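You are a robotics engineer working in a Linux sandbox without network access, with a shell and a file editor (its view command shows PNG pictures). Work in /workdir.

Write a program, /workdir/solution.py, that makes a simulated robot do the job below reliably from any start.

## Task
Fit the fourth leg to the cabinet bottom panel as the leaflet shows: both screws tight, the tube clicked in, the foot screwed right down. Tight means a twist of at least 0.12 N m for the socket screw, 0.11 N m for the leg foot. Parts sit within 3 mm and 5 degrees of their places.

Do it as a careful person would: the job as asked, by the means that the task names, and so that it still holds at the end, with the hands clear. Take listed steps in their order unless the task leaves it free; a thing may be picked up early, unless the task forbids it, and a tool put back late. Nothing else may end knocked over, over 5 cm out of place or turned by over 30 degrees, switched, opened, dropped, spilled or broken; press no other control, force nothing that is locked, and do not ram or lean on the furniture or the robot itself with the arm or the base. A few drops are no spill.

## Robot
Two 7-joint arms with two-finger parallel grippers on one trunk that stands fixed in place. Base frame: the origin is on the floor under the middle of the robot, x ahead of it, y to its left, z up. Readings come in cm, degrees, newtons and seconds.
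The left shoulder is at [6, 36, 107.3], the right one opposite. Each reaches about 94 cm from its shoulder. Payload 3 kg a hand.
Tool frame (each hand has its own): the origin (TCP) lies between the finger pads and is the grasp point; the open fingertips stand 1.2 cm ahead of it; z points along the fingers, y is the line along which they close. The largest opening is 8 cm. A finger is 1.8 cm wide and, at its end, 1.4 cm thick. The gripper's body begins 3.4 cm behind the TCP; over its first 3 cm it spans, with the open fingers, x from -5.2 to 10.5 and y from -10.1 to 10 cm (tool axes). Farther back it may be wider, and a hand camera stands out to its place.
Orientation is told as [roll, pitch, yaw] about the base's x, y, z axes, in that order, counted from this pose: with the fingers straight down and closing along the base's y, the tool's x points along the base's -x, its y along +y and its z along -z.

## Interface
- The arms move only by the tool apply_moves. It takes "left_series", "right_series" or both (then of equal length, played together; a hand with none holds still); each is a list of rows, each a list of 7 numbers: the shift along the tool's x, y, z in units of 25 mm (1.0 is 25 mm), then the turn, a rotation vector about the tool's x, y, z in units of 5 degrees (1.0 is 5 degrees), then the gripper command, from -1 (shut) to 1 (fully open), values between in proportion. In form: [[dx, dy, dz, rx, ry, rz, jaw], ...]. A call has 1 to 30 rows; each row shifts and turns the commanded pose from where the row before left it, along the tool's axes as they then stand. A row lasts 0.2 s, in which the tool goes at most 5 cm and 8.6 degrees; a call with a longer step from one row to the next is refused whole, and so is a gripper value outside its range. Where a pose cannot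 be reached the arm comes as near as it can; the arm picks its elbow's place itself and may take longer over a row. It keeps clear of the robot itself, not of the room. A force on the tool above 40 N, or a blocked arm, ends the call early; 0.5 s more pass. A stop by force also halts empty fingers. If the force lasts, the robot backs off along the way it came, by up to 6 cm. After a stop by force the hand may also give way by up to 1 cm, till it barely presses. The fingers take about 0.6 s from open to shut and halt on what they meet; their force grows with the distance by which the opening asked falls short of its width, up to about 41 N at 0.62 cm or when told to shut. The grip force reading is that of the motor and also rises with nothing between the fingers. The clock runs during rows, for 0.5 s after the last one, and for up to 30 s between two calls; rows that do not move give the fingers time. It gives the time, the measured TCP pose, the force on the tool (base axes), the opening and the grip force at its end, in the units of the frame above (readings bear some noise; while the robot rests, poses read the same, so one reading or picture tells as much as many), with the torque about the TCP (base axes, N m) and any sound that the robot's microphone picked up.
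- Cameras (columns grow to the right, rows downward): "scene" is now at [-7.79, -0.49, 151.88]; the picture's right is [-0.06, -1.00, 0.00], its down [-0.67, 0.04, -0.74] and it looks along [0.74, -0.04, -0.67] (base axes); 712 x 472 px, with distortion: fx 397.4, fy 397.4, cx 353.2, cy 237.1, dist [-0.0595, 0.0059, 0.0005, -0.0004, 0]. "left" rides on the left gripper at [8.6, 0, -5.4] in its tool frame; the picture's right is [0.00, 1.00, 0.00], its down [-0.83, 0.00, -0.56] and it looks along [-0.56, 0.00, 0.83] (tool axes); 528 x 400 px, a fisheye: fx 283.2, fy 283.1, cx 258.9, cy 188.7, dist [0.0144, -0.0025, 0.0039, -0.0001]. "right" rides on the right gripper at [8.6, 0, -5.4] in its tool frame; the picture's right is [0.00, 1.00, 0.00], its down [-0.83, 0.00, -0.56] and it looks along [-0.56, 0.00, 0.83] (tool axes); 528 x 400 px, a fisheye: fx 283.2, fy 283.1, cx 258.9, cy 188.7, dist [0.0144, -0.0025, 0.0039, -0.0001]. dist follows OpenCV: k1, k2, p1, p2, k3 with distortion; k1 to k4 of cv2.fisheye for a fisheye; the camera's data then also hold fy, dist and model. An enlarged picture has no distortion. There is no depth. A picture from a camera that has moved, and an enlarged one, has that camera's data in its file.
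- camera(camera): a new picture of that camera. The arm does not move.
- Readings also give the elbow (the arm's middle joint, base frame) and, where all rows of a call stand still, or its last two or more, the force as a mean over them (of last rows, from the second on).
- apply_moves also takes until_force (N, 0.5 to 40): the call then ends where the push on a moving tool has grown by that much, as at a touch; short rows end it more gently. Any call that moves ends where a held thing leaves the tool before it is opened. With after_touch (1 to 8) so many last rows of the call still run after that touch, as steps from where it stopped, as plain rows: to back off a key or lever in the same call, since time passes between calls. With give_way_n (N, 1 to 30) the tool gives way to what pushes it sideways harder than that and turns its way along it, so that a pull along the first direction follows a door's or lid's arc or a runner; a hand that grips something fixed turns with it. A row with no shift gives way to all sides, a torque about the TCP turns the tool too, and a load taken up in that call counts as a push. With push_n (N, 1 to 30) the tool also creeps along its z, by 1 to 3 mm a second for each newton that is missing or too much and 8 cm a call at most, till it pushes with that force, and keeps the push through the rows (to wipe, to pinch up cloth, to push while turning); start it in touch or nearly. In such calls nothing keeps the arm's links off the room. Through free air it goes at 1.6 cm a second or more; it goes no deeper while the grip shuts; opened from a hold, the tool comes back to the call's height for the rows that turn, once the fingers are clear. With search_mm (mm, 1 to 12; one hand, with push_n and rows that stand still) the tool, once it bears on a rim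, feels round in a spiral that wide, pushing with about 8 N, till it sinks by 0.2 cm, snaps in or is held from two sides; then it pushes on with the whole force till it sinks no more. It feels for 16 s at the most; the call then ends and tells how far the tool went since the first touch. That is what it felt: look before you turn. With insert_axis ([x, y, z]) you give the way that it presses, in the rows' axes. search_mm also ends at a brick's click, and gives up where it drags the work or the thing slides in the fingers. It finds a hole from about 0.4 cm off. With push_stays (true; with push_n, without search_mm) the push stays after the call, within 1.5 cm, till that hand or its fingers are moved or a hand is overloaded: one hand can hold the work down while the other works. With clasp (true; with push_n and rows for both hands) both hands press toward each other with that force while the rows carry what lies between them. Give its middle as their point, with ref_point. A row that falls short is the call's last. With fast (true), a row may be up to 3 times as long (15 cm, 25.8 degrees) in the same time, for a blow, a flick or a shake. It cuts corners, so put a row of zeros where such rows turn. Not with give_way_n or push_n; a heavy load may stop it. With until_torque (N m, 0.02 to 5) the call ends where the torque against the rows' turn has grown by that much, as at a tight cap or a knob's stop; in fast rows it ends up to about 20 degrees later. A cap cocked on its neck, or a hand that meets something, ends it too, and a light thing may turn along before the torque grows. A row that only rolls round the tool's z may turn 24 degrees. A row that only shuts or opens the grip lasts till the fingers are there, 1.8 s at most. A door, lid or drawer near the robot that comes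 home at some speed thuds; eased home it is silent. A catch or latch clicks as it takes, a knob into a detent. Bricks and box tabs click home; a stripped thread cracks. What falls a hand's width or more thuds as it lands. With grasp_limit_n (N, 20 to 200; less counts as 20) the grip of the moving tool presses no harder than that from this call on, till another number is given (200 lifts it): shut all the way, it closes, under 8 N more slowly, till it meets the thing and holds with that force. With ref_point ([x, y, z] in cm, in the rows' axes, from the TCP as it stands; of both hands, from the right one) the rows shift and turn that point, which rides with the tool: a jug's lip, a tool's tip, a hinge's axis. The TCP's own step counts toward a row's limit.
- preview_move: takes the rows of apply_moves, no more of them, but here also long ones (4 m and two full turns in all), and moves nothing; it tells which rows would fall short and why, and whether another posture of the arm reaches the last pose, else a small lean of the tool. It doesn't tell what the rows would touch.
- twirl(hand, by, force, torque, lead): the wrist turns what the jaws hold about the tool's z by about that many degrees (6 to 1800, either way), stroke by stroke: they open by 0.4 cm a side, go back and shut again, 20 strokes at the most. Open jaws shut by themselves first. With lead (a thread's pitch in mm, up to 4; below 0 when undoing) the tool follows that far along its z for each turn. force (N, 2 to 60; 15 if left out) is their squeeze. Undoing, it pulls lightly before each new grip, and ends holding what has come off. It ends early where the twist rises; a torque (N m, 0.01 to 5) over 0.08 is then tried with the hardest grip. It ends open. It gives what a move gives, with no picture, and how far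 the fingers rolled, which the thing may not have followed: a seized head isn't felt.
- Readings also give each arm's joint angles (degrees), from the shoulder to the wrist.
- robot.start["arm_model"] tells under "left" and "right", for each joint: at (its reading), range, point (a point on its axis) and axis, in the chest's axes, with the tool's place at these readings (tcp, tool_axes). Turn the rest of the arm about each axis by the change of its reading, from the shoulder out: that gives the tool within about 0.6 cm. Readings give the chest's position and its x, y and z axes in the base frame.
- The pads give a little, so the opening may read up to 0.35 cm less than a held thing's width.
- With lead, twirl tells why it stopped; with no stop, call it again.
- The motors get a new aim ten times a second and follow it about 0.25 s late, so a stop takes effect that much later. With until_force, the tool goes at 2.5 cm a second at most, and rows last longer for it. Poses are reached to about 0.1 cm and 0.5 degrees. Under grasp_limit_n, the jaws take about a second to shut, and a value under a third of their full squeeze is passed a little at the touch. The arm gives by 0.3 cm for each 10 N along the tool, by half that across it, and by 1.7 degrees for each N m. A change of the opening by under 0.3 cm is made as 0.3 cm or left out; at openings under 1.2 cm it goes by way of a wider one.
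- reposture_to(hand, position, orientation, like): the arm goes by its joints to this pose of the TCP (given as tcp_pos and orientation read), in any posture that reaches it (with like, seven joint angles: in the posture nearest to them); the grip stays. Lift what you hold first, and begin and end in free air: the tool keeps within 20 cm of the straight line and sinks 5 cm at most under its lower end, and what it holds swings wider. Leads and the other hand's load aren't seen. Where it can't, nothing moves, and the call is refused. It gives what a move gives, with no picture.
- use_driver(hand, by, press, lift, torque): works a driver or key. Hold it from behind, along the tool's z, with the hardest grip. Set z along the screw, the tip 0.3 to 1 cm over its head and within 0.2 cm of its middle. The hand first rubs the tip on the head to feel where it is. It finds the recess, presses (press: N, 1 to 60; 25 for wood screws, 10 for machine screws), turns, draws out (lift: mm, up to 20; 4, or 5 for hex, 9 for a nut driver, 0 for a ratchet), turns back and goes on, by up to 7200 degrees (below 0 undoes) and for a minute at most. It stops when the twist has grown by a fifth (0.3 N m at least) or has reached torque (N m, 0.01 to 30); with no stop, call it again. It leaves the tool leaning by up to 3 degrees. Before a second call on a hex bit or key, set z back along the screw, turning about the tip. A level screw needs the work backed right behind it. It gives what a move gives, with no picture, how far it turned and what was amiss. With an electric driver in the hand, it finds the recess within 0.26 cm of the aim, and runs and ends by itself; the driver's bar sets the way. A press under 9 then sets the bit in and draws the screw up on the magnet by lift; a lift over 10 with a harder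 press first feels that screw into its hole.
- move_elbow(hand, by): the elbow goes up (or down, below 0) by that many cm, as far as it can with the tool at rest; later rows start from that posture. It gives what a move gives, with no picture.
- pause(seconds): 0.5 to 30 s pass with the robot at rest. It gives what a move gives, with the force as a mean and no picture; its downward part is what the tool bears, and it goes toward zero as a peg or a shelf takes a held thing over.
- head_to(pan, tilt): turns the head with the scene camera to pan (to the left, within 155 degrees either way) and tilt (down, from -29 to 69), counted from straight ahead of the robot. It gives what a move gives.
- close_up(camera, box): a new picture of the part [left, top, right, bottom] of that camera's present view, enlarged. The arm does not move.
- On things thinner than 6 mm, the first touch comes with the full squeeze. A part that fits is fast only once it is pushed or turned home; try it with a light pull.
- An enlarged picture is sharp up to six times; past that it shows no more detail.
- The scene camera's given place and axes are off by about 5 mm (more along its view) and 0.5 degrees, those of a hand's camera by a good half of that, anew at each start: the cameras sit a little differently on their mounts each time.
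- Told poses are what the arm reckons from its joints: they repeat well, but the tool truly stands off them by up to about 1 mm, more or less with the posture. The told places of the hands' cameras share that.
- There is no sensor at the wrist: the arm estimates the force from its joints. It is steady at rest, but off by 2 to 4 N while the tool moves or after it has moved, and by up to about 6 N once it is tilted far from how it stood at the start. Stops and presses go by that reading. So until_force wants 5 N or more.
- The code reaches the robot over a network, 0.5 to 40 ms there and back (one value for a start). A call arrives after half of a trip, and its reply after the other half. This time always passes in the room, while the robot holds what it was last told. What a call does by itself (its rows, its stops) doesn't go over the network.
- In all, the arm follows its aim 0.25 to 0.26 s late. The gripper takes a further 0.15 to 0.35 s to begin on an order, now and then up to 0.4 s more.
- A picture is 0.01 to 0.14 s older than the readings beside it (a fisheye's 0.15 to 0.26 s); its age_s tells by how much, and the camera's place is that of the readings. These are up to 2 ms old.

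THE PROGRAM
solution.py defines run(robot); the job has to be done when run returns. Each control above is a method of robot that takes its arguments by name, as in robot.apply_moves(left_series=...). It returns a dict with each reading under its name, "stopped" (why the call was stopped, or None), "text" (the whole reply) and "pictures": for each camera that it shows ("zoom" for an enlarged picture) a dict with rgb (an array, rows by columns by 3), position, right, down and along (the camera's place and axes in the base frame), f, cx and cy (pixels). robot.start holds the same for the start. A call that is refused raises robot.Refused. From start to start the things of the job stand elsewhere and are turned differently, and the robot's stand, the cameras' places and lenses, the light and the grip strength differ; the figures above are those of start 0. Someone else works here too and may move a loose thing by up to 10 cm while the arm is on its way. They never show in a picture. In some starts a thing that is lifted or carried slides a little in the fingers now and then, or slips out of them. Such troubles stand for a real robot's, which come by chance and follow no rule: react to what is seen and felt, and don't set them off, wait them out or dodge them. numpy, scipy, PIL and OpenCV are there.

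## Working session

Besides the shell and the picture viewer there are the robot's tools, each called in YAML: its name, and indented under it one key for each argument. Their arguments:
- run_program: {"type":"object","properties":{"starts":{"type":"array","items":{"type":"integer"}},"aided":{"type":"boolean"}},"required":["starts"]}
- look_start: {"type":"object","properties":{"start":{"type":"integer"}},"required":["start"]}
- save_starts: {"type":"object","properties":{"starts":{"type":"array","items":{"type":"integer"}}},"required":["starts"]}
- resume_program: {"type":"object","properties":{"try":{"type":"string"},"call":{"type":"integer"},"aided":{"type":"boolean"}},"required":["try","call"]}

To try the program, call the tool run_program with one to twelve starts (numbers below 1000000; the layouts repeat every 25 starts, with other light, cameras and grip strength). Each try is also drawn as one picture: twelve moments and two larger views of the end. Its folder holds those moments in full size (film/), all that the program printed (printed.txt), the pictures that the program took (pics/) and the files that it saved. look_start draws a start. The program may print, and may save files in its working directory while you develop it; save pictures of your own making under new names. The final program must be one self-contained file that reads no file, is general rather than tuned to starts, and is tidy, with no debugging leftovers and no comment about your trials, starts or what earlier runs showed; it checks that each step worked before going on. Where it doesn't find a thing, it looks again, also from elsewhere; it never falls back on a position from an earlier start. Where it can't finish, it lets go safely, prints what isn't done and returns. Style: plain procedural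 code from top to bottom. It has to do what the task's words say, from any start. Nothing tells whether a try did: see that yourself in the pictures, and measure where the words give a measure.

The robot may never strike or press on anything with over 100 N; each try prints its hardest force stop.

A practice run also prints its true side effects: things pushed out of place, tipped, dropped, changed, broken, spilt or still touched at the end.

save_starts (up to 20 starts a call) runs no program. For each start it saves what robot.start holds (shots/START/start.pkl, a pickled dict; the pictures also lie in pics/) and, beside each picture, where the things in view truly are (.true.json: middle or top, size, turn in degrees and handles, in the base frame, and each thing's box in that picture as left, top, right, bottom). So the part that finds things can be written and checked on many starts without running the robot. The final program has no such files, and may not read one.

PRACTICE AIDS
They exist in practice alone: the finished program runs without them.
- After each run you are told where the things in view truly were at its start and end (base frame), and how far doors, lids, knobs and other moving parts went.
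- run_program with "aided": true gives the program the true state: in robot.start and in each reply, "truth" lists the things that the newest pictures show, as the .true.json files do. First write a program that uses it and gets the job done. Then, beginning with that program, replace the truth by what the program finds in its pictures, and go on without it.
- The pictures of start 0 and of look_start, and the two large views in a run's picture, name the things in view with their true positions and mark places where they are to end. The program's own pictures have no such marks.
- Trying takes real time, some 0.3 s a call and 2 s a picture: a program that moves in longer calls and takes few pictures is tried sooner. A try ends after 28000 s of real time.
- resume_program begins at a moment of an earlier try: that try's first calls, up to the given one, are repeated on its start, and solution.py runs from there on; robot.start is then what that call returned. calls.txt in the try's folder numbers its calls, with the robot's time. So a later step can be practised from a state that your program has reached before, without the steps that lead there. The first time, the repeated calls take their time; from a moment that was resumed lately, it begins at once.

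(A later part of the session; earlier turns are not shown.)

```bash
cd /workdir; cat src/f_job.py
```

```text
# ---------------------------------------------------------------- the job

SCREW_SET = -0.1                              # height of a screw's tip over the panel when it stands in its hole
SCREWS = list(zip(('first screw', 'second screw'), SCREW_HOLES))
PITCH, FOOT_TURN = 0.3, 1437                  # the foot's thread, and the turn from its start to its end
FOOT_TWIST = 0.14                             # in N m, with a margin over what is asked
FOOT_TURNS = []                               # the turns that the foot has been given
DRIVER_GRASP = pointing((-1, 0, 14.6), 0, 62)  # how the right hand holds the driver
PASSING = pointing((0, 0, 0), 35, 50)         # how the right hand is turned when it gives or takes the driver
DRAWN = {}                                    # the right tool's pose, and its grasp, with the driver just out of its block


def find_things():
    survey()
    for name in loose(THINGS):
        ensure_known(name)
    align_head_camera()


def seat_strain(panel):
    """How far the left arm is from its limit when it works upright at the seat."""
    points = apply(panel @ SEAT, [(x, 0, z) for x in (-3.3, 3.3) for z in (2, 24)])
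    return max(stretch('left', pointing(point)) for point in points) - REACH


def sweep(goal):
    """The panel's poses on a straight way to the goal."""
    way = goal[:3, 3] - PLACES['panel'][:3, 3]
    return [shift(*way * share) @ PLACES['panel'] for share in (0.25, 0.5, 0.75, 1)]


def drag_panel(goal):
    """Slide the panel to the goal by a leg, best by one that runs ahead of its middle or behind it."""
    way = unit(apply(inv(PLACES['panel']), goal[:3, 3]))
    options = [(cost + abs(x * way[1] - y * way[0]) / 2, hand, grasp) for x, y in FITTED
               for cost, hand, grasp in grasps(['left'], (x, y, PANEL_TOP + LEG_HEIGHT - 0.6), LEANS[:5])]
    if not drag('panel', options, goal, find=None):
        raise Trouble('the left hand cannot take the panel')


def bring_panel():
    """If the seat is out of the left arm's reach, draw the panel nearer. The screwdriver may have to make room."""
    ensure_known('panel')
    if seat_strain(PLACES['panel']) < -1.2:
        return

    def in_the_way(goal, name, pose):
        return min(gaps(apply(pose, thing_skin(name)), SHAPES['panel'], panel).min() for panel in sweep(goal)) < 1.2

    def penalty(goal):
        if seat_strain(goal) > -2.7 or not on_table(outline(SHAPES['panel'], goal), -4).all():
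            return np.inf
        crowding = max(12 - outline(SHAPES['panel'], goal)[:, 1].min(), 0) * (distance(goal, PLACES['panel']) > 4)
        return crowding + sum((6 if name == 'screwdriver' else np.inf) for name, pose in PLACES.items()
                              if name != 'panel' and in_the_way(goal, name, pose))

    options = [(norm(way), shift(*way) @ PLACES['panel']) for way in grid((-24, 3), (-12, 13), 1.0)]
    _, goal = next(best_first(options, penalty), (0, None))
    if goal is None:
        raise Trouble('there is no room to bring the panel within reach')
    here = PLACES.get('screwdriver')
    if here is not None and in_the_way(goal, 'screwdriver', here):
        def extra_cost(spot):
            needed = -16 < middle(SHAPES['screwdriver'], spot)[1] < goal[1, 3]
            if spot[0, 3] > 74 or in_the_way(goal, 'screwdriver', spot):
                return np.inf
            return distance(spot, here) / 20 + 10 * needed

        carry('screwdriver', lambda: free_spots('screwdriver', (0, -45, 45, -90, 90), extra_cost))
    drag_panel(goal)
    sight_seat()


def join_panel(name, part_count):
    """From now on the thing is a part of the panel."""
    DONE.append(name)
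    PLACES.pop(name, None)
    SHAPES['panel'] = SHAPES['panel'][:2 + 4 * len(FITTED)] + leg(*SEAT[:3, 3])[:part_count]


def seat_socket():
    def goals():
        return [(0, seat()), (0, seat() @ turn(Z, 180))]

    ensure_known('panel')
    if not holds('left', 'socket'):
        fetch('socket', from_above('socket', (0, 12, -12, 24, -24)), goals())
    sight_seat()
    measure_load()
    _, pose = go_over('left', goals(), PEG + 1.5)
    settle('left', shift(z=PEG + 0.25) @ pose)
    move('left', shift(z=-0.8) @ pose, step=0.2, until_force=14)
    if tool('left')[2, 3] > pose[2, 3] + PEG / 2:
        feel_for_hole('left', 14, 4)
    if tool('left')[2, 3] > pose[2, 3] + 0.3:
        move('left', shift(z=3) @ tool('left'))
        raise Trouble('the pegs of the socket did not go in')
    release('left')
    join_panel('socket', 2)


def has_screw_head():
    return abs(width('left') - GRIPS['screw'][1]) < 0.22


def take_screw(stand):
    """Take a screw out of its block. Gives False if there is none left in it."""
    options = [(cost + 12 * grasp[0, 1] ** 2, hand, grasp) for cost, hand, grasp in from_above('screw')]
    for _ in range(2):
        if not holder('screw block'):
            ensure_known('screw block')
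            PLACES['screw'] = PLACES['screw block'] @ shift(*stand)
            try:
                if take('screw', options, find=sight_screw):
                    return True
            except BlockEmpty:
                return False
            finally:
                PLACES.pop('screw', None)
        carry('screw block', spots_for_screw_block)
    raise Trouble('the left hand cannot take a screw')


def tip_over_screw():
    """Take a screw that stands on its head by the shank, and let it go aslant."""
    tip = PLACES['screw'][:3, 3]
    options = [(cost, hand, DOWN @ grasp) for cost, hand, grasp in grasps(SIDE, (0, 0, -0.3), (15, 0, -15))]
    hand = take('screw', options, find=None, rise=2)
    if not hand:
        raise Trouble('no hand can take the screw that stands on its head')
    go_to_any(hand, [(0, pointing(tip + height * Z, yaw, -55)) for yaw in ALL_ROUND for height in (0, 1.5)])
    release(hand)


def stand_fallen_screw(stand):
    """Pinch a fallen screw aslant and stand it in its block again. If it is hemmed in, it is first laid in the open."""
    aslant = pinches(['left'], [(0, 0.58, 0)], [0], (-43, -38))
    ensure_known('screw block')
    for _ in range(4):
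        if not holder('screw'):
            find_fallen_screw()
            if PLACES['screw'][2, 2] < -0.5:
                tip_over_screw()
                continue
            if take('screw', aslant, find=sight_fallen_screw):
                break
        lay_out('screw', aslant, shift(z=0.5) @ STANCES['screw'][0])
    else:
        raise Trouble('the left hand cannot take the fallen screw')
    measure_load()
    lower_into(any_turn(sight_stand(stand)), 1.1, 5, 0.4)
    release('left')


def feel_screw(goal):
    """Feel whether a screw stands at the goal. One that has sunk in past the start of its thread is drawn up onto it."""
    pose = pointing(apply(goal, GRIP_HEIGHT['screw'] * Z), present_posture('left')[3])
    for depth in (0, 0.62):
        set_opening('left', 2.2)
        move('left', shift(z=-depth) @ pose, step=0.3, until_force=8)
        set_opening('left', 0, grasp_limit_n=20)
        if found := has_screw_head():
            break
    if found and depth:
        move('left', shift(z=0.3) @ pose, step=0.08, until_force=5)
    set_opening('left', 2.2)
    move('left', shift(z=6) @ pose, step=2)
    return found


def set_screws():
    """Stand both screws in their holes with the fingers."""
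    for (screw, hole), stand in zip(SCREWS, SCREW_STANDS):
        if screw in DONE:
            continue
        ensure_known('panel')
        if not holds_from_above('screw'):
            if holder('screw') or not take_screw(stand):
                stand_fallen_screw(stand)
                if not take_screw(stand):
                    raise Trouble('the screw did not stay in its block')
        if not has_screw_head():
            empty_hands()
            raise Trouble('the screw was not held by its head')
        sight_seat()
        measure_load()
        goal = seat() @ shift(*hole) @ shift(z=SCREW_SET)
        try:
            lower_into(any_turn(goal), PLATE - SCREW_SET + 0.3, 5, 0.28)
            lose('left')
        except Slip:
            # A screw that slips out right over its hole may be in it all the same.
            if distance(tool('left'), goal) > 4:
                raise
        if not feel_screw(goal):
            raise Trouble(f'the {screw} does not stand in its hole')
        LET_GO['screw'].pop()
        DONE.append(screw)
        SHAPES['panel'].append(rod('any', 1.1, PANEL_TOP, PANEL_TOP + SCREW_SET + SCREW_LENGTH, *apply(SEAT, hole)[:2]))


def put_back(name):
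    if name in HOMES:
        if not holder(name):
            ensure_known(name)
        carry(name, lambda: spots_near(name, HOMES[name]))
        del HOMES[name]


def put_panel_back():
    """The panel may swing about the leg by which it is slid, so it is looked at afterwards."""
    if 'panel' in HOMES:
        ensure_known('panel')
        home = min((HOMES['panel'], HOMES['panel'] @ turn(Z, 180)), key=lambda home: turn_between(home, PLACES['panel']))
        drag_panel(home)
        survey()
        ensure_known('panel')
        if distance(PLACES['panel'], home) > 1.5 or abs(wrap(turn_between(PLACES['panel'], home), 180)) > 5:
            raise Trouble('the panel is not back in its place')
        del HOMES['panel']


def draw_driver():
    ensure_known('tool block')
    sight_tool_block()
    options = [(abs(yaw) / 5, 'right', turn(Z, yaw) @ DRIVER_GRASP) for yaw in range(-10, 21, 5)]
    if not take('driver', options, find=check_driver, rise=0):
        raise Trouble('the right hand cannot take the driver')
    HELD['right'] = 'driver', inv(DRIVER_GRASP)
    DRAWN.update(tool=shift(z=9) @ tool('right'), grasp=DRIVER_GRASP)
    move('right', DRAWN['tool'], step=1.5)


def take_driver():
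    """Get the driver into the right hand, from the side. Gives True if it has come straight out of its block."""
    if holds('right', 'driver') and angle_between(HELD['right'][1][:3, 2], DRIVER_GRASP[2, :3]) < 8:
        return False
    flat = False
    if not holder('driver'):
        ensure_known('driver')
        if upright('driver'):
            draw_driver()
            return True
        inspect('driver')
        handle = outline(SHAPES['driver'][-1:], PLACES['driver'])
        flat = np.ptp(ground_heights(handle, 'driver')) == 0 and room(apply(PLACES['driver'], thing_skin('driver')), ['driver']) > -0.3
    take_anyhow('driver', [(0, 'right', DRIVER_GRASP)], STANCES['driver'][1], flat)
    return False


def fetch_driver():
    """The left hand takes the driver from behind, out of the right one."""
    drawn = take_driver()
    giving, taking = hand_over('right', [(PASSING, PASSING @ HELD['right'][1] @ pointing((0, 0, 19.8), 180))])
    measure_load()
    if drawn:
        DRAWN['grasp'] = inv(taking @ HELD['left'][1]) @ giving


def drive_screws():
    if not holds_from_above('driver'):
        fetch_driver()
    for screw, hole in SCREWS:
        if f'{screw} tight' not in DONE:
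            ensure_known('panel')
            sight_seat()
            measure_load()
            head = seat() @ shift(*hole) @ shift(z=SCREW_SET + SCREW_LENGTH)
            _, pose = go_over('left', any_turn(shift(z=0.75) @ head), 2)
            settle('left', pose)
            reply = command('use_driver', hand='left', by=3600, press=15, lift=4)
            tip = (tool('left') @ HELD['left'][1])[2, 3]
            move('left', shift(z=4) @ tool('left'), step=1)
            if 'twist' not in (reply['stopped'] or '') or tip > head[2, 3] - 0.7:
                raise Trouble(f'the {screw} was not driven home: {reply["stopped"]}')
            DONE.append(f'{screw} tight')


def return_driver():
    """Hand the driver back as it was handed over, and lower it into its hole."""
    if 'driver' not in HOMES:
        return
    if holds_from_above('driver'):
        measure_load()
        hand_over('left', [(PASSING @ inv(HELD['left'][1] @ DRAWN['grasp']), PASSING)])
    elif not holder('driver'):
        ensure_known('driver')
        if upright('driver'):
            del HOMES['driver']
            return
    take_driver()
    drawn = DRAWN['tool']
    go('right', drawn)
    settle('right', shift(z=-2) @ drawn)
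    if move('right', shift(z=-4) @ drawn, step=0.3, until_force=7):
        feel_for_hole('right', 9, 10)
    move('right', shift(z=drawn[2, 3] - 9.3 - tool('right')[2, 3]) @ tool('right'), step=0.5, until_force=12)
    if tool('right')[2, 3] > drawn[2, 3] - 7.5:
        move('right', drawn, step=1)
        raise Trouble('the driver does not go into its block')
    release('right')
    PLACES['driver'] = HOMES.pop('driver')
    park('right')


def stand_tube_down():
    """The left hand has the tube by the wrong end. It stands it where the right hand can take it from the side."""
    def extra_cost(goal):
        near = room(around(goal[:3, 3] + [-3, -4, 0], [6, 6, 2]))
        return norm(goal[:2, 3] - (64, -4)) / 10 + 3 * (3 - near) if abs(goal[1, 3]) < 24 else np.inf

    set_down('left', free_spots('tube', range(0, 360, 45), extra_cost, STANCES['tube'][1] @ turn(Y, 180)))


def fetch_tube():
    """Get the tube into the left hand, by its countersunk end."""
    # The left hand will come to the free end, so the camera may be on that side only where it leans well away.
    options = [option for option in side_grasps(['right'], -2.3, (110, 100, 120, 90, 80, 70))
               if option[2][2, 0] < 0 or option[2][2, 2] > 0.1]
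    if holds('left', 'tube') and HELD['left'][1][2, 2] > 0.9:
        stand_tube_down()
    elif not holder('tube'):
        ensure_known('tube')
        face_tube()
    if not holder('tube') and upright('tube'):
        return fetch('tube', from_above('tube'))
    standing = not holder('tube') and PLACES['tube'][2, 2] < -0.5
    take_anyhow('tube', options, STANCES['tube'][1] @ DOWN if standing else STANCES['tube'][0])
    pass_to_left()


def press_home():
    """Press what the left hand grips straight down with 30 N. Gives True if it is heard to snap in."""
    rows = rows_along('left', [shift(z=-0.1 * row) @ tool('left') for row in range(1, 21)])
    return 'snap' in follow('left', rows, until_force=max(30 - READINGS['left_force'][2], 10)).get('heard', '')


def click_tube():
    ensure_known('panel')
    if not holds_from_above('tube'):
        fetch_tube()
    sight_seat()
    measure_load()
    lower_into(any_turn(seat() @ shift(z=PLATE + TUBE_LENGTH / 2 + 0.4)), BOSS - PLATE + 0.6, 10, 1.05, feel=True)
    if not press_home():
        move('left', shift(z=5) @ tool('left'), step=0.5)
        HELD['left'] = 'tube', HELD['left'][1] @ turn(Y, 180)
        raise Trouble('the tube did not click in')
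    release('left')
    join_panel('tube', 3)


def fetch_foot():
    """Get the foot into the left hand. One that lies on its face is turned over by the right hand."""
    if not holder('foot'):
        ensure_known('foot')
        inspect('foot')
    if (HELD[holder('foot')][1] if holder('foot') else DOWN @ PLACES['foot'])[2, 2] < 0.4:
        return fetch('foot', from_above('foot'))
    take_anyhow('foot', stud_grasps(['right'], (-58,)), STANCES['foot'][-1])
    pass_to_left()


def set_foot():
    """Stand the foot on the start of its thread."""
    ensure_known('panel')
    if not holds_from_above('foot'):
        fetch_foot()
    sight_seat()
    measure_load()
    goal = seat() @ shift(z=LEG_HEIGHT - FOOT_HEIGHT + FOOT_TURN * PITCH / 360)
    # A stud that is pushed in off the middle may jam and draw the tube out, so tries to the side come last.
    lower_into(any_turn(goal), 1.4, 6, 0.25, tries=1 if repeats() < 2 else 5)
    del HELD['left']
    set_opening('left', 6.2)
    join_panel('foot', 4)


def come_to_foot():
    """Bring the open fingers about the foot, with the tool on the leg's axis. Gives the tool's pose."""
    height = LEG_HEIGHT - FOOT_HEIGHT + GRIP_HEIGHT['foot'] + max(FOOT_TURN - sum(FOOT_TURNS), 0) * PITCH / 360
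    if norm(tool('left')[:3, 3] - apply(seat(), height * Z)) > 1:
        OPENING['left'] = GRIPS['foot'][0]
        sight_seat()
        go_to_any('left', view_poses(apply(seat(), height * Z), (0, 0, 6), leans=(0,)))
    unwind = np.clip(-90 - READINGS['left_joint angles'][6], 0, 90)
    pose = pointing(apply(seat(), height * Z), present_posture('left')[3] + unwind)
    settle('left', pose)
    return pose


def twist_foot(pose, angle):
    """Turn the foot slowly by a small angle and let go. Gives the twist that the wrist lost in letting go."""
    move('left', pose @ turn(Z, -angle))
    set_opening('left', 0, grasp_limit_n=20)
    if not width_fits('left', 'foot'):
        raise Trouble('the left hand did not get hold of the foot')
    gripped = tool('left')
    poses = [pose @ turn(Z, -rest) for rest in np.linspace(angle, 0, 11)[1:]]
    held = follow('left', rows_along('left', poses + [pose] * 2), until_torque=0.35)['left_moment'][2]
    FOOT_TURNS.append(turn_vector(inv(gripped) @ tool('left'))[2])
    return held - set_opening('left', 5.9)['left_moment'][2]


def screw_foot():
    """Twirl the foot most of the way. Then go on in small steps, as a knock at the end would twist the tube out."""
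    ensure_known('panel')
    come_to_foot()
    for _ in range(4):
        if (rest := FOOT_TURN - 55 - sum(FOOT_TURNS)) > 10:
            reply = command('twirl', hand='left', by=min(rest, 800), force=20, lead=10 * PITCH)
            FOOT_TURNS.append(reply['fingers rolled'])
    set_opening('left', 5.9)
    pose = come_to_foot()
    twists, tight = [0.0], False
    while len(twists) < 40 and not tight:
        twists.append(twist_foot(pose, np.clip(abs(FOOT_TURN - sum(FOOT_TURNS)) / 2, 2.5, 14)))
        # The readings scatter, so those before the thread's end have to be the higher to count.
        tight = np.mean(twists[-2:]) > FOOT_TWIST + 0.012 * np.clip(FOOT_TURN - 3 - sum(FOOT_TURNS), 0, 15)
    set_opening('left', GRIPS['foot'][0])
    move('left', shift(z=6) @ pose)
    if not tight or sum(FOOT_TURNS) < FOOT_TURN - 120:
        raise Trouble('the foot is not screwed right down')


def empty_hands():
    """Put down what the hands hold, wherever there is room."""
    for hand, (name, in_hand) in list(HELD.items()):
        here = tool(hand) @ in_hand
        stances = {'screw': [shift(z=3) @ DOWN @ in_hand], 'tube': STANCES['tube'] + [STANCES['tube'][1] @ DOWN],
                   'driver': [STANCES['driver'][1] if hand == 'right' else shift(z=1) @ turn(Y, 60)]}.get(name, STANCES[name])
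        set_down(hand, [goal for stance in stances
                        for goal in free_spots(name, range(-180, 180, 45), lambda goal: distance(goal, here) / 20, stance)])


def recover():
    """After trouble: see what the hands still hold, get them clear, and check where everything is."""
    for hand in SIDE:
        if hand in HELD and not width_fits(hand, HELD[hand][0]):
            lose(hand)
        if tool(hand)[2, 3] < TABLE + 20:
            move(hand, shift(z=5) @ tool(hand), step=1)
    if not HELD or repeats() > 1:
        survey()
    if repeats() == 2 and any(name in GRIP_HEIGHT for name, _ in HELD.values()):
        empty_hands()


def attempt(step):
    """Do a step; after trouble, try it again from what is then seen. Gives True if it is done."""
    TROUBLES.clear()
    for number in range(20):
        try:
            if number:
                recover()
            step()
            return True
        except Slip as slip:
            print('Trouble:', slip)
            TROUBLES.clear()
        except Trouble as trouble:
            print('Trouble:', trouble)
            TROUBLES.append(str(trouble))
        if repeats() == 4:
            break
    return False


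# Each step: what it is called, what does it, and whether the later work depends on it.
STEPS = [
    ('find the things', find_things, True),
    ('bring the panel within reach', bring_panel, True),
    ('measure the seat', calibrate_hand_camera, True),
    ('seat the socket', seat_socket, True),
    ('stand the screws in their holes', set_screws, True),
    ('put the screw block back', lambda: put_back('screw block'), False),
    ('drive the screws', drive_screws, True),
    ('put the driver back', return_driver, False),
    ('click the tube in', click_tube, True),
    ('stand the foot on its thread', set_foot, True),
    ('screw the foot down', screw_foot, True),
    ('put the parts block back', lambda: put_back('parts block'), False),
    ('put the panel back', put_panel_back, False),
    ('put the screwdriver back', lambda: put_back('screwdriver'), False),
]


def start(robot):
    READINGS.update(robot.start, robot=robot)
    for hand in SIDE:
        LENSES[hand] = robot.start['pictures'][hand]
        MOUNTS[hand] = inv(tool(hand)) @ camera_pose(LENSES[hand])
    command('head_to', pan=0, tilt=42)
    LENSES['scene'] = command('camera', camera='scene')['pictures']['scene']


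def run(robot):
    start(robot)
    undone, stuck = [], False
    for name, step, needed in STEPS:
        if (stuck and needed) or not attempt(step):
            undone.append(name)
            stuck = stuck or needed
            if step is not drive_screws:
                attempt(empty_hands)
    for hand in SIDE:
        attempt(lambda: park(hand))
    print('Not done: ' + '; '.join(undone) if undone else 'The leg is fitted.')
```

```bash
cd /workdir; cat dev/z_debug.py; cat dev/lg.sh dev/dr.sh dev/tr.py; ls runs/054_start173 runs/054_start173/film | head -50
```

```text
# ======== development harness
import pickle, traceback, base64, time
np.set_printoptions(precision=2, suppress=True, linewidth=220)
_N = {'calls': 0, 'truth': [], 'replies': []}
_KEYS = 'PLACES HELD HOMES DONE EDGES FAULTS MOUNTS LENSES OPENING DRAWN FOOT_TURNS LET_GO'.split()
_NAMES = {'panel': 'cabinet bottom panel', 'driver': 'electric cross screwdriver', 'tool block': 'tool block', 'parts block': 'leg parts block',
          'screw block': 'screw block', 'screwdriver': 'cross screwdriver', 'socket': 'leg socket', 'foot': 'leg foot', 'tube': 'leg tube', 'screw': 'socket screw'}
def _log(*a):
    with open('log.txt', 'a') as f: f.write(' '.join(map(str, a)) + '\n')
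def _state():
    s = {k: globals()[k] for k in _KEYS}
    s['LENSES'] = {c: {k: (v.shape if k == 'rgb' else v) for k, v in l.items()} for c, l in LENSES.items()}
    s['panel'] = SHAPES['panel'][14:]; s['READINGS'] = {k: v for k, v in READINGS.items() if k.startswith(('left_', 'right_', 'time'))}
    return pickle.dumps(s)
def _restore(b):
    s = pickle.loads(b)
    for k in _KEYS:
        o = globals()[k]; o.clear(); o.extend(s.get(k, [])) if isinstance(o, list) else o.update(s.get(k, {}))
    for n in SHAPES: LET_GO.setdefault(n, [])
    if isinstance(s.get('FALLEN'), list): LET_GO['screw'] = s['FALLEN']
    for l in LENSES.values(): l['rgb'] = np.zeros(l['rgb'], np.uint8)
    SHAPES['panel'] = (SHAPES['panel'][:14] + leg(*SEAT[:3, 3]))[:s['panel']] if isinstance(s['panel'], int) else SHAPES['panel'][:14] + s['panel']; READINGS.update(s['READINGS'])
def _err(name, pose):
    ts = [t for t in _N['truth'] if t['name'] == _NAMES.get(name)]
    if not ts: return ''
    c = apply(pose, [0, 0, .85]) if name == 'socket' else middle(SHAPES[name], pose)
    t = min(ts, key=lambda t: norm(c - t['centre']))
    return f"{name} err {c - t['centre']} tilt {angle_between(pose[:3, 2], Z):.1f}/{t.get('tilt')} yaw {wrap(heading(pose[:3, 0]) - t.get('yaw', 0), 180):.1f}"
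_command = command
_SKIP = []; _DROPS = {}; _RNG = []; _PLAN = {}; _DROP_P = [1.0]; _DROP_ROWS = [22]
def _inject(k):
    h = 'left' if 'left_series' in k else 'right'
    rows = k[h + '_series']
    if not _RNG: _RNG.append(np.random.default_rng(int(abs(LENSES['scene']['f']) * 1000) + _N['calls']))
    for x in SIDE:
        if x not in HELD: _PLAN.pop(x, None)
    if h not in HELD or len(k) > 1 or not _DROPS.get(HELD[h][0]) or OTHER[h] in HELD: return None
    if h not in _PLAN: _PLAN[h] = _RNG[0].integers(1, _DROP_ROWS[0] if h == 'left' and HELD[h][0] in GRIP_HEIGHT else 16) if _RNG[0].random() < _DROP_P[0] else 1e9
    if len(rows) < 3 or _PLAN[h] >= len(rows): _PLAN[h] -= len(rows); return None
    n = int(max(_PLAN.pop(h), 0)); _DROPS[HELD[h][0]] -= 1
    jaw = min(width(h) + 0.6, 8) / 4 - 1
    still = [0, 0, 0, 0, 0, 0]
    rows = rows[:max(n - 1, 0)] + [r[:6] + [jaw] for r in (rows + [still] * 3)[max(n - 1, 0):n + 3]] + [still + [jaw], still + [-1]]
    return {h + '_series': rows[-30:]}
def command(name, **k):
    k2 = _inject(k) if name == 'apply_moves' else None
    r = _command(name, **(k2 or k)); _N['calls'] += 1
    if k2: r['stopped'] = 'INJECTED: the held thing left the tool'
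    if 'truth' in r and r.get('pictures'): _N['truth'] = r['truth']
    _N['replies'].append((_N['calls'], name, k, {a: ({c: {x: y for x, y in p.items() if x != 'rgb'} for c, p in b.items()} if a == 'pictures' else b) for a, b in r.items() if a != 'text'}, _state() if name == 'close_up' else None))
    fr = '>'.join(f.name for f in traceback.extract_stack()[:-1] if f.name in globals() and f.name not in ('run', 'attempt', 'follow', '_run') and f.name[0] != '_')
    h = k.get('hand') or ('left' if 'left_series' in k else 'right' if 'right_series' in k else None)
    if name != 'pause' and (name != 'preview_move' or len(r) > 4 and any('short' in x for x in r)):
        s = f"{_N['calls']} t{READINGS['time_s']:.0f} {fr} {name if name != 'apply_moves' else ''}"
        if h and name != 'preview_move': s += f" {h[0].upper()} {np.array(READINGS[h + '_tcp_pos'])} {np.round(READINGS[h + '_orientation']).astype(int)} F{np.round(READINGS[h + '_force']).astype(int)} w{width(h)} j{np.round(READINGS[h + '_joint angles'])[[2, 4, 5, 6]].astype(int)}"
        s += ''.join(f" |{x}: {str(r[x])[:110]}" for x in r if (x in ('heard', 'turned', 'fingers rolled') or 'reach' in x or 'short' in x or 'went' in x or x == 'stopped') and r[x])
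        _log(s)
    return r
def _watch(fn, after):
    f = globals()[fn]
    def _w(*a, **k):
        r = f(*a, **k); after(r, *a, **k); return r
    globals()[fn] = _w
_watch('notice', lambda r, *a: [_log('  # seen', _err(n, PLACES[n])) for n in r[0]])
_watch('sight_screw', lambda r, *a: _log('  # screw', _err('screw', PLACES['screw'])))
_watch('spot_screw', lambda r, *a: _log('  # spot', r[1] and '%.2f %s %.0f %s' % (r[1], r[0][:3, 3], heading(r[0][:3, 2]), _err('screw', r[0])), [(t['centre'], t['tilt']) for t in _N['truth'] if t['name'] == 'socket screw']))
_watch('survey', lambda r: [_log('  # after', _err(n, PLACES[n]) if n in PLACES else n + ' unknown', [(t['centre'], t.get('tilt')) for t in _N['truth'] if t['name'] == _NAMES[n]]) for n in loose(THINGS) if LET_GO[n] and TROUBLES and n in TROUBLES[-1].split()])
_watch('feel_screw', lambda r, *a: _log('  # felt', r))
_watch('find_tip', lambda r, *a: _log('  # tip contrast %.3f' % r[1], [r[0] - t['pivot'] for t in _N['truth'] if t['name'].endswith('screwdriver shaft')]))
_watch('fit_tube_end', lambda r, *a: _log('  # tube end %.3f' % r))
_watch('twist_foot', lambda r, p, a: _log('  # twist %.1f %.3f %.1f' % (a, r, sum(FOOT_TURNS))))
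_watch('fit_outline', lambda r, *a: _log('  # outline share %.2f' % r[1]))
_watch('sight_holes', lambda r: _log('  # seat', seat()[:3, 3], '%.2f' % heading(seat()[:3, 0])))
_watch('sight_seat', lambda r, *a: _log('  # seat', seat()[:3, 3], '%.2f' % heading(seat()[:3, 0]), _err('socket', seat()) if 'socket' in DONE else ''))
_watch('measure_load', lambda r: _log('  # load', HELD['left'][1][:3, 3], HELD['left'][1][:3, 2], _err(HELD['left'][0], tool('left') @ HELD['left'][1])))
_watch('calibrate_hand_camera', lambda r: _log('  # fault', FAULTS['left'][:3, 3], turn_vector(FAULTS['left']), seat()[:3, 3]))
STEPS[2] = STEPS[2][0], calibrate_hand_camera, True
_print = print
def print(*a): _print(f"[{_N['calls']}]", *a); _log('  #!', *a)
_attempt = attempt
def attempt(step):
    names = [n for n, s, _ in STEPS if s is step]
    if names:
        _log('#STEP', names[0], 'call', _N['calls']); open(f"state_{_N['calls']}_{_ALL.index(names[0])}.pkl", 'wb').write(_state())
    return _attempt(step)
_ALL = [n for n, *_ in STEPS]
_run = run
def run(robot):
    global start
    if _RESUME:
        _N['calls'] = _RESUME[0]
        def start(robot): _restore(base64.b64decode(_RESUME[2])); READINGS['robot'] = robot
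    STEPS[:] = [s for i, s in enumerate(STEPS) if (_RESUME[1] if _RESUME else 0) <= i < _LAST and i not in _SKIP]
    try: _run(robot)
    except Exception: print(traceback.format_exc()[-900:])
    pickle.dump(_N['replies'], open('replies.pkl', 'wb'))
#!/bin/bash
# lg.sh run [from call] [to call] : compact log
awk -v a=${2:-0} -v b=${3:-99999} '{ if ($1 ~ /^[0-9]+$/) n=$1; if (n>=a && n<=b) print }' $1/log.txt | grep -v "settle>move" | sed -e 's/the commanded pose.*//; s/stopped in row/row/; s/ (\(left\|right\) hand)//; s/the force on the tool changed by as much as was asked/TOUCH/; s/  */ /g; s/\([0-9]\) t\([0-9]*\) [a-z_>]*>\([a-z_]*>[a-z_]*>[a-z_]*\)/\1 t\2 \3/' | cut -c1-${W:-170}
#!/bin/bash
# drops and what was found after them
for r in runs/$1_start*; do echo == $r; grep "left the tool\|# after" $r/log.txt | grep -v '#!' | sed -e 's/ F\[.*//; s/  */ /g; s/\([0-9]\) t\([0-9]*\) [a-z_>]*>\([a-z_]*>[a-z_]*>[a-z_]*\)/\1 t\2 \3/' | uniq | cut -c1-130 | head -${2:-14}; done
"""tr.py run name from to: truth of a thing over the calls"""
import sys,pickle,glob
run=glob.glob('/workdir/runs/'+sys.argv[1].replace('/','_start'))[0]; last=None
for n,name,k,r,s in pickle.load(open(run+'/replies.pkl','rb')):
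    if int(sys.argv[3])<=n<=int(sys.argv[4]) and 'truth' in r:
        t=[(t['centre'],t.get('yaw'),t.get('tilt')) for t in r['truth'] if any(t['name']==x for x in sys.argv[2].split(','))]
        if t!=last and t: print(n,name,t)
        last=t
runs/054_start173:
calls.txt
film
film.png
log.txt
pics
printed.txt
replies.pkl
solution.py
state_11_1.pkl
state_11_2.pkl
state_130_5.pkl
state_148_6.pkl
state_207_7.pkl
state_238_8.pkl
state_27_3.pkl
state_285_9.pkl
state_2_0.pkl
state_332_10.pkl
state_54_4.pkl
state_664_11.pkl
state_664_12.pkl
state_664_13.pkl

runs/054_start173/film:
00_0s.png
01_30s.png
02_68s.png
03_101s.png
04_140s.png
05_199s.png
06_370s.png
07_561s.png
08_732s.png
09_855s.png
10_1000s.png
11_1129s.png
```

```bash
cd /workdir; dev/dr.sh 054
```

```text
== runs/054_start162
== runs/054_start163
== runs/054_start164
== runs/054_start165
== runs/054_start166
 # after screwdriver err [2.94 9.34 0. ] tilt 90.0/0 yaw 0.9 [([64.1, -43.4, 75.5], 0)]
 # after screwdriver err [2.86 9.34 0. ] tilt 90.0/0 yaw 1.5 [([64.1, -43.4, 75.5], 0)]
 # after screwdriver err [ 1.64 -1.21 0. ] tilt 90.0/0 yaw -2.3 [([64.1, -43.4, 75.5], 0)]
== runs/054_start167
== runs/054_start168
== runs/054_start169
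== runs/054_start170
303 t395 take>lift_off>move L [ 57.05 -21.47 80.82] [ 0 60 -159]
325 t425 sight_seat>go_to_any>travel L [ 60.73 -14.98 90.93] [ 0 0 -121]
 # after foot unknown [([70.0, -29.0, 1.9], 60)]
 # after foot err [ -5.93 -11.88 74.6 ] tilt 90.0/60 yaw -4.6 [([70.0, -29.0, 1.9], 60)]
 # after foot unknown [([70.0, -29.0, 1.9], 60)]
== runs/054_start171
== runs/054_start172
== runs/054_start173
```

```bash
cd /workdir; W=175 dev/lg.sh runs/054_start173 238 520 | grep -v "outline share\|look close_up" | grep -v "twist_foot>" | head -150
```

```text
238 t348 return_driver>park>reposture reposture_to R [ 40.05 -54.99 104.02] [0 0 0] F[0 0 0] w7.99 j[ 0 0 56 -30]
#STEP click the tube in call 238
240 t351 face_tube>go_to_any>travel R [ 77.88 -22.74 83.68] [-5 3 -2] F[ 0 -2 0] w7.99 j[ 13 -17 60 22]
 # seen tube err [-0.14 -0.05 0. ] tilt 90.0/90 yaw -48.3
 # tube end 0.799
 # tube end 0.699
246 t360 take_anyhow>take>travel R [ 77.59 -24.07 85.41] [ 0 20 166] F[-1 -1 0] w5.18 j[ 31 -54 34 -120]
 # seen tube err [ 0.11 -0.37 0. ] tilt 90.0/90 yaw -49.1
250 t363 take_anyhow>take>travel R [ 77.38 -25.74 85.47] [ -8 20 162] F[0 0 0] w5.18 j[ 33 -52 26 -122]
253 t367 take>grip>move R [ 80.92 -25.51 76.22] [ -8 20 162] F[ 1 -1 -1] w5.18 j[ 28 -54 25 -123]
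254 t368 take>grip>set_opening R [ 80.93 -25.51 76.21] [ -8 20 162] F[ 0 -1 -1] w3.23 j[ 28 -54 25 -123]
255 t370 take>lift_off>move R [ 80.91 -25.48 80.21] [ -8 20 162] F[ 0 0 -2] w3.23 j[ 30 -52 27 -124]
257 t374 pass_to_left>hand_over>travel R [76.21 -0.87 82.59] [ 0 -35 90] F[-2 0 1] w3.23 j[ 44 -8 39 -74]
260 t379 pass_to_left>hand_over>travel L [76.14 6.01 91.38] [ 0 -35 -90] F[-1 0 -1] w5.18 j[ 37 9 44 -82]
263 t384 hand_over>grip>move L [76.17 1.92 85.79] [ 0 -35 -90] F[-2 2 -1] w5.18 j[ 35 7 41 -81]
264 t386 hand_over>grip>set_opening L [76.17 1.93 85.79] [ 0 -35 -90] F[-1 2 -1] w3.28 j[ 35 7 41 -81]
265 t387 hand_over>release>set_opening R [76.23 -0.83 82.49] [ 0 -35 90] F[-2 0 2] w5.22 j[ 44 -8 40 -74]
266 t388 hand_over>release>move R [76.21 -4.85 88.18] [ 0 -35 90] F[-1 0 1] w5.22 j[ 46 -6 42 -75]
268 t392 hand_over>park>travel R [ 39.76 -54.85 104.15] [ 0 0 90] F[0 0 1] w5.22 j[ 43 27 62 -141]
270 t393 sight_seat>go_to_any>travel L [74.01 0.4 87.71] [ 0 0 -90] F[ 0 -1 1] w3.28 j[ 14 -13 62 -57]
 # seat [74. 5.41 75.9 ] -85.37 socket err [0. 0.01 0.05] tilt 0.0/0 yaw -0.4
274 t396 show_load>go_to_any>travel L [81.79 19.67 83.63] [ 0 0 -90] F[ 0 -1 0] w3.28 j[ 12 -12 60 -73]
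 # load [0.23 0.02 1.87] [ 0.01 0. -1. ] tube err [ 0.03 -0.1 0.16] tilt 0.4/0 yaw -0.4
278 t399 lower_into>go_over>travel L [73.93 5.31 86.64] [ 0 0 -94] F[1 0 0] w3.28 j[ 15 -14 57 -63]
282 t406 click_tube>lower_into>move L [73.95 5.1 82.22] [ 0 0 -94] F[-1 -1 5] w3.28 j[ 14 -15 53 -62]
283 t410 click_tube>press_home L [74. 5.03 81.74] [ 0 0 -94] F[ 0 -3 1] w3.28 j[ 14 -15 53 -62] |stopped: row 17: TOUCH; 
284 t411 click_tube>release>set_opening L [73.97 5.13 81.72] [ 0 0 -94] F[ 1 -1 0] w5.17 j[ 14 -15 53 -62]
285 t412 click_tube>release>move L [73.94 5.18 87.65] [ 0 0 -94] F[ 0 -1 -2] w5.17 j[ 15 -14 58 -63]
#STEP stand the foot on its thread call 285
287 t416 inspect>park>travel L [ 39.95 54.84 104.19] [ 0 0 -94] F[1 1 1] w5.17 j[ -7 -3 56 -120]
289 t418 inspect>go_to_any>travel R [ 60.34 -29.99 88.51] [ 0 0 90] F[-1 -2 0] w5.22 j[ 122 37 43 -109]
 # seen parts block err [0.4 0.22 0. ] tilt 0.0/0 yaw -0.2
 # seen foot err [0.14 0.32 0.05] tilt 0.0/0 yaw -10.2
293 t424 lift>take>travel R [ 60.88 -29.99 87.89] [ 0 0 147] F[ 0 -1 -1] w7.42 j[ 132 30 40 -161]
 # seen parts block err [0.38 0.14 0. ] tilt 0.0/0 yaw 0.9
 # seen foot err [0.18 0.2 0.05] tilt 0.0/0 yaw 9.4
297 t426 lift>take>travel R [ 60.84 -30.05 87.95] [ 0 0 152] F[0 0 0] w7.42 j[ 133 29 40 -166]
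299 t429 take>grip>move R [ 60.94 -30.09 77.94] [ 0 0 151] F[-2 0 1] w7.42 j[ 142 46 33 -176]
300 t431 take>grip>set_opening R [ 60.94 -30.12 77.92] [ 0 0 151] F[-2 0 2] w5.09 j[ 142 46 33 -176]
301 t432 lift>take>lift_off R [ 63.68 -30.06 81.89] [ 0 0 151] F[ 0 -1 0] w5.09 j[ 137 41 39 -172]
303 t435 set_down>go_over>travel R [63.96 -5.01 80.07] [ 0 0 132] F[ 0 -1 0] w5.09 j[ 139 44 47 -130]
304 t437 carry>set_down>move R [63.87 -4.95 77.99] [ 0 0 132] F[-1 -1 1] w5.09 j[ 140 45 46 -130] |stopped: row 7: TOUCH; 
305 t438 set_down>release>set_opening R [63.96 -4.95 77.99] [ 0 0 132] F[-1 -1 1] w7.39 j[ 140 45 46 -130]
306 t439 set_down>release>move R [63.96 -4.96 84.01] [ 0 0 132] F[0 0 1] w7.39 j[ 136 42 51 -128]
308 t443 take>park>travel R [ 39.9 -54.91 104.15] [ 0 0 110] F[1 0 0] w7.39 j[ 38 22 60 -157]
310 t447 fetch>take>travel L [63.89 -5.07 87.8 ] [ 0 0 -93] F[-1 1 1] w7.37 j[ 21 -17 54 -48]
 # seen parts block err [0.03 0. 0. ] tilt 0.0/0 yaw 0.2
 # seen foot err [ 0.07 -0.05 0.05] tilt 0.0/0 yaw 26.8
314 t449 fetch>take>travel L [63.87 -5.23 87.87] [ 0 0 -90] F[-1 0 1] w7.37 j[ 20 -17 54 -45]
317 t453 take>grip>move L [63.88 -5.23 77.92] [ 0 0 -90] F[0 0 0] w7.37 j[ 18 -19 45 -44]
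318 t454 take>grip>set_opening L [63.88 -5.18 77.88] [ 0 0 -90] F[0 1 0] w5.11 j[ 17 -20 46 -44]
319 t456 fetch>take>lift_off L [66.4 -5.22 81.84] [ 0 0 -90] F[0 0 0] w5.11 j[ 18 -18 52 -46]
321 t457 sight_seat>go_to_any>travel L [73.98 0.41 90.89] [ 0 0 -90] F[-1 0 1] w5.11 j[ 18 -16 65 -56]
 # seat [74.03 5.41 75.9 ] -85.33 socket err [0.03 0.01 0.05] tilt 0.0/0 yaw -0.3
325 t461 show_load>go_to_any>travel L [81.72 20.18 81.91] [ 0 0 -90] F[0 0 0] w5.11 j[ 15 -16 59 -72]
 # load [-0.05 0.03 3.95] [ 0.02 -0. -1. ] foot err [ 0. -0.02 -0.02] tilt 1.1/0 yaw 28.3
329 t464 lower_into>go_over>travel L [74.05 5.37 90.19] [ -1 1 -92] F[-2 -1 -2] w5.11 j[ 18 -16 62 -60]
331 t467 set_foot>lower_into>move L [74.07 5.38 87.34] [ 0 1 -91] F[0 0 3] w5.11 j[ 17 -16 60 -59] |stopped: row 11: TOUCH; 
332 t468 set_foot>set_opening L [74.05 5.4 87.2 ] [ 0 1 -91] F[0 1 1] w6.22 j[ 17 -16 60 -59]
#STEP screw the foot down call 332
334 t521 screw_foot twirl L [73.89 5.43 87.27] [ 0 1 -172] F[0 1 0] w6.53 j[ 28 -26 58 -135] |fingers rolled: 800.0
335 t561 screw_foot twirl L [73.8 5.45 87.26] [ 0 1 146] F[0 0 2] w6.52 j[ 35 -32 60 -174] |fingers rolled: 582.0
336 t562 screw_foot>set_opening L [73.8 5.45 87.26] [ 0 1 146] F[0 0 2] w5.92 j[ 35 -32 60 -174]
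338 t564 sight_seat>go_to_any>travel L [69.04 5.34 86.94] [ 0 0 -180] F[-1 0 0] w7.42 j[ 31 -27 54 -139]
 # seat [74.01 5.39 75.9 ] -85.31 socket err [ 0.01 -0.01 0.05] tilt 0.0/0 yaw -0.3
342 t566 come_to_foot>go_to_any>travel L [74.03 5.43 92. ] [ 0 0 -180] F[0 0 0] w7.42 j[ 31 -25 65 -144]
346 t574 screw_foot>twist_foot L [74.08 5.37 86.08] [ 0 0 -126] F[1 1 3] w5.1 j[ 21 -19 58 -93]
 # twist 14.0 0.220 1396.0
350 t581 screw_foot>twist_foot L [74.05 5.41 86.06] [ 0 0 -126] F[-1 2 1] w5.14 j[ 20 -19 58 -93]
 # twist 14.0 0.010 1410.3
354 t588 screw_foot>twist_foot L [73.99 5.39 86.07] [ 0 0 -126] F[ 0 -1 0] w5.14 j[ 20 -19 57 -93]
 # twist 13.3 0.000 1423.7
358 t595 screw_foot>twist_foot L [74.03 5.38 86.03] [ 0 0 -126] F[0 0 0] w5.11 j[ 20 -19 57 -93]
 # twist 6.6 -0.010 1430.1
362 t601 screw_foot>twist_foot L [74.01 5.41 86.03] [ 0 0 -126] F[1 0 1] w5.09 j[ 20 -19 57 -92]
 # twist 3.4 -0.010 1433.1
366 t608 screw_foot>twist_foot L [74.01 5.4 86.04] [ 0 0 -126] F[1 0 1] w5.11 j[ 21 -19 57 -93]
 # twist 2.5 0.000 1436.1
370 t614 screw_foot>twist_foot L [74.02 5.4 86.05] [ 0 0 -126] F[1 0 2] w5.14 j[ 21 -19 58 -93]
 # twist 2.5 -0.010 1438.6
374 t621 screw_foot>twist_foot L [73.96 5.42 86.05] [ 0 0 -126] F[1 2 2] w5.14 j[ 20 -19 57 -92]
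 # twist 2.5 0.010 1440.7
378 t628 screw_foot>twist_foot L [73.97 5.36 86.07] [ 0 0 -126] F[0 2 0] w5.14 j[ 20 -19 57 -92]
 # twist 2.5 -0.010 1442.8
382 t635 screw_foot>twist_foot L [74.04 5.41 86.03] [ 0 0 -126] F[-1 2 1] w5.14 j[ 20 -19 57 -93]
 # twist 2.9 0.000 1445.4
386 t641 screw_foot>twist_foot L [74. 5.39 86.05] [ 0 0 -126] F[-1 1 1] w5.1 j[ 20 -19 57 -92]
 # twist 4.2 -0.100 1449.1
390 t648 screw_foot>twist_foot L [73.99 5.39 86.07] [ 0 0 -126] F[-1 0 0] w5.14 j[ 20 -19 57 -92]
 # twist 6.1 -0.010 1454.9
394 t655 screw_foot>twist_foot L [74.06 5.41 86.05] [ 0 0 -126] F[-1 1 3] w5.14 j[ 20 -19 58 -93]
 # twist 9.0 -0.020 1463.6
398 t661 screw_foot>twist_foot L [74.06 5.4 86.1 ] [ 0 0 -126] F[-1 1 3] w5.14 j[ 20 -19 57 -93]
 # twist 13.3 -0.170 1477.1
402 t670 screw_foot>twist_foot L [74.03 5.41 86.05] [ 0 0 -126] F[0 1 1] w5.14 j[ 20 -19 57 -93]
 # twist 14.0 0.010 1491.1
406 t676 screw_foot>twist_foot L [73.96 5.42 86.03] [ 0 0 -126] F[-1 1 -1] w5.09 j[ 20 -19 57 -93]
 # twist 14.0 0.000 1504.9
410 t683 screw_foot>twist_foot L [74.03 5.41 86.03] [ 0 0 -126] F[-1 1 1] w5.11 j[ 20 -19 58 -93]
 # twist 14.0 -0.190 1519.0
414 t690 screw_foot>twist_foot L [74. 5.43 86.07] [ 0 0 -126] F[-2 0 0] w5.14 j[ 21 -19 57 -93]
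 # twist 14.0 0.000 1533.1
418 t697 screw_foot>twist_foot L [74.04 5.4 86.02] [ 0 0 -126] F[-1 0 2] w5.14 j[ 20 -19 57 -92]
 # twist 14.0 -0.010 1546.8
422 t704 screw_foot>twist_foot L [74.01 5.39 86.09] [ 0 0 -126] F[0 0 5] w5.11 j[ 20 -19 58 -93]
 # twist 14.0 -0.050 1560.7
426 t711 screw_foot>twist_foot L [74. 5.39 86.1 ] [ 0 0 -126] F[-2 1 2] w5.1 j[ 21 -19 58 -93]
 # twist 14.0 0.060 1574.7
430 t717 screw_foot>twist_foot L [74.02 5.4 86.07] [ 0 0 -126] F[-1 2 1] w5.14 j[ 20 -19 57 -92]
 # twist 14.0 -0.010 1588.3
434 t725 screw_foot>twist_foot L [74.05 5.41 86.05] [ 0 0 -126] F[-1 1 4] w5.14 j[ 20 -19 58 -93]
 # twist 14.0 -0.070 1602.2
438 t732 screw_foot>twist_foot L [73.94 5.43 86.09] [ 0 0 -126] F[-1 1 0] w5.12 j[ 21 -19 57 -93]
 # twist 14.0 0.020 1616.5
442 t739 screw_foot>twist_foot L [74.05 5.4 86.05] [ 0 0 -126] F[-2 0 1] w5.09 j[ 20 -19 57 -92]
 # twist 14.0 0.010 1630.1
446 t746 screw_foot>twist_foot L [73.99 5.41 86.07] [ 0 0 -126] F[0 0 2] w5.12 j[ 21 -19 58 -93]
 # twist 14.0 0.010 1644.4
450 t753 screw_foot>twist_foot L [73.99 5.4 86.02] [ 0 0 -126] F[ 0 0 -2] w5.14 j[ 20 -19 57 -92]
 # twist 14.0 0.010 1658.3
454 t761 screw_foot>twist_foot L [74.04 5.38 86.02] [ 0 0 -126] F[0 2 1] w5.14 j[ 20 -19 58 -93]
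 # twist 14.0 0.010 1672.1
458 t768 screw_foot>twist_foot L [73.99 5.37 86.13] [ 0 0 -126] F[0 0 3] w5.1 j[ 20 -19 57 -92]
 # twist 14.0 0.020 1686.0
462 t774 screw_foot>twist_foot L [73.99 5.4 86.06] [ 0 0 -126] F[-1 0 1] w5.1 j[ 21 -19 58 -93]
 # twist 14.0 0.010 1700.1
466 t781 screw_foot>twist_foot L [74.05 5.41 86.05] [ 0 0 -126] F[-2 3 3] w5.14 j[ 21 -19 58 -93]
 # twist 14.0 -0.010 1714.1
470 t788 screw_foot>twist_foot L [74.04 5.4 86.06] [ 0 0 -126] F[-2 1 1] w5.14 j[ 21 -19 58 -92]
 # twist 14.0 0.010 1727.7
474 t795 screw_foot>twist_foot L [74.04 5.39 86.04] [ 0 0 -126] F[-2 0 0] w5.12 j[ 21 -19 58 -93]
 # twist 14.0 0.000 1741.5
478 t802 screw_foot>twist_foot L [74.05 5.4 86.03] [ 0 0 -126] F[1 0 0] w5.1 j[ 20 -19 58 -93]
 # twist 14.0 0.000 1755.6
482 t809 screw_foot>twist_foot L [74.03 5.39 86.05] [ 0 0 -126] F[-1 0 3] w5.12 j[ 20 -19 58 -93]
 # twist 14.0 0.000 1769.7
486 t815 screw_foot>twist_foot L [73.99 5.42 86.08] [ 0 0 -126] F[-2 2 0] w5.14 j[ 20 -19 58 -93]
 # twist 14.0 0.000 1783.8
490 t823 screw_foot>twist_foot L [74.02 5.43 86.02] [ 0 0 -126] F[0 2 0] w5.14 j[ 21 -19 57 -93]
 # twist 14.0 0.000 1797.8
494 t830 screw_foot>twist_foot L [73.98 5.41 86.04] [ 0 0 -126] F[0 1 1] w5.1 j[ 20 -19 57 -92]
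 # twist 14.0 -0.030 1812.0
498 t837 screw_foot>twist_foot L [74.01 5.4 86.02] [ 0 0 -126] F[-1 1 0] w5.1 j[ 20 -19 57 -92]
 # twist 14.0 0.000 1825.5
500 t840 screw_foot>set_opening L [74.01 5.4 86.02] [ 0 0 -126] F[-1 1 0] w7.4 j[ 20 -19 57 -92]
501 t841 screw_foot>move L [73.98 5.39 91.97] [ 0 0 -126] F[1 2 0] w7.4 j[ 22 -18 63 -93]
 #! Trouble: the foot is not screwed right down
502 t842 recover>move L [74.02 5.33 97.01] [ 0 0 -126] F[0 1 1] w7.4 j[ 22 -17 68 -94]
504 t846 survey>park>travel L [ 40.14 55.18 104.08] [ 0 0 -110] F[-2 1 0] w7.4 j[ -1 0 56 -139]
507 t851 sight_seat>go_to_any>travel L [72.7 0.5 86.88] [ 0 0 -105] F[-1 0 1] w7.4 j[ 24 -22 61 -67]
```

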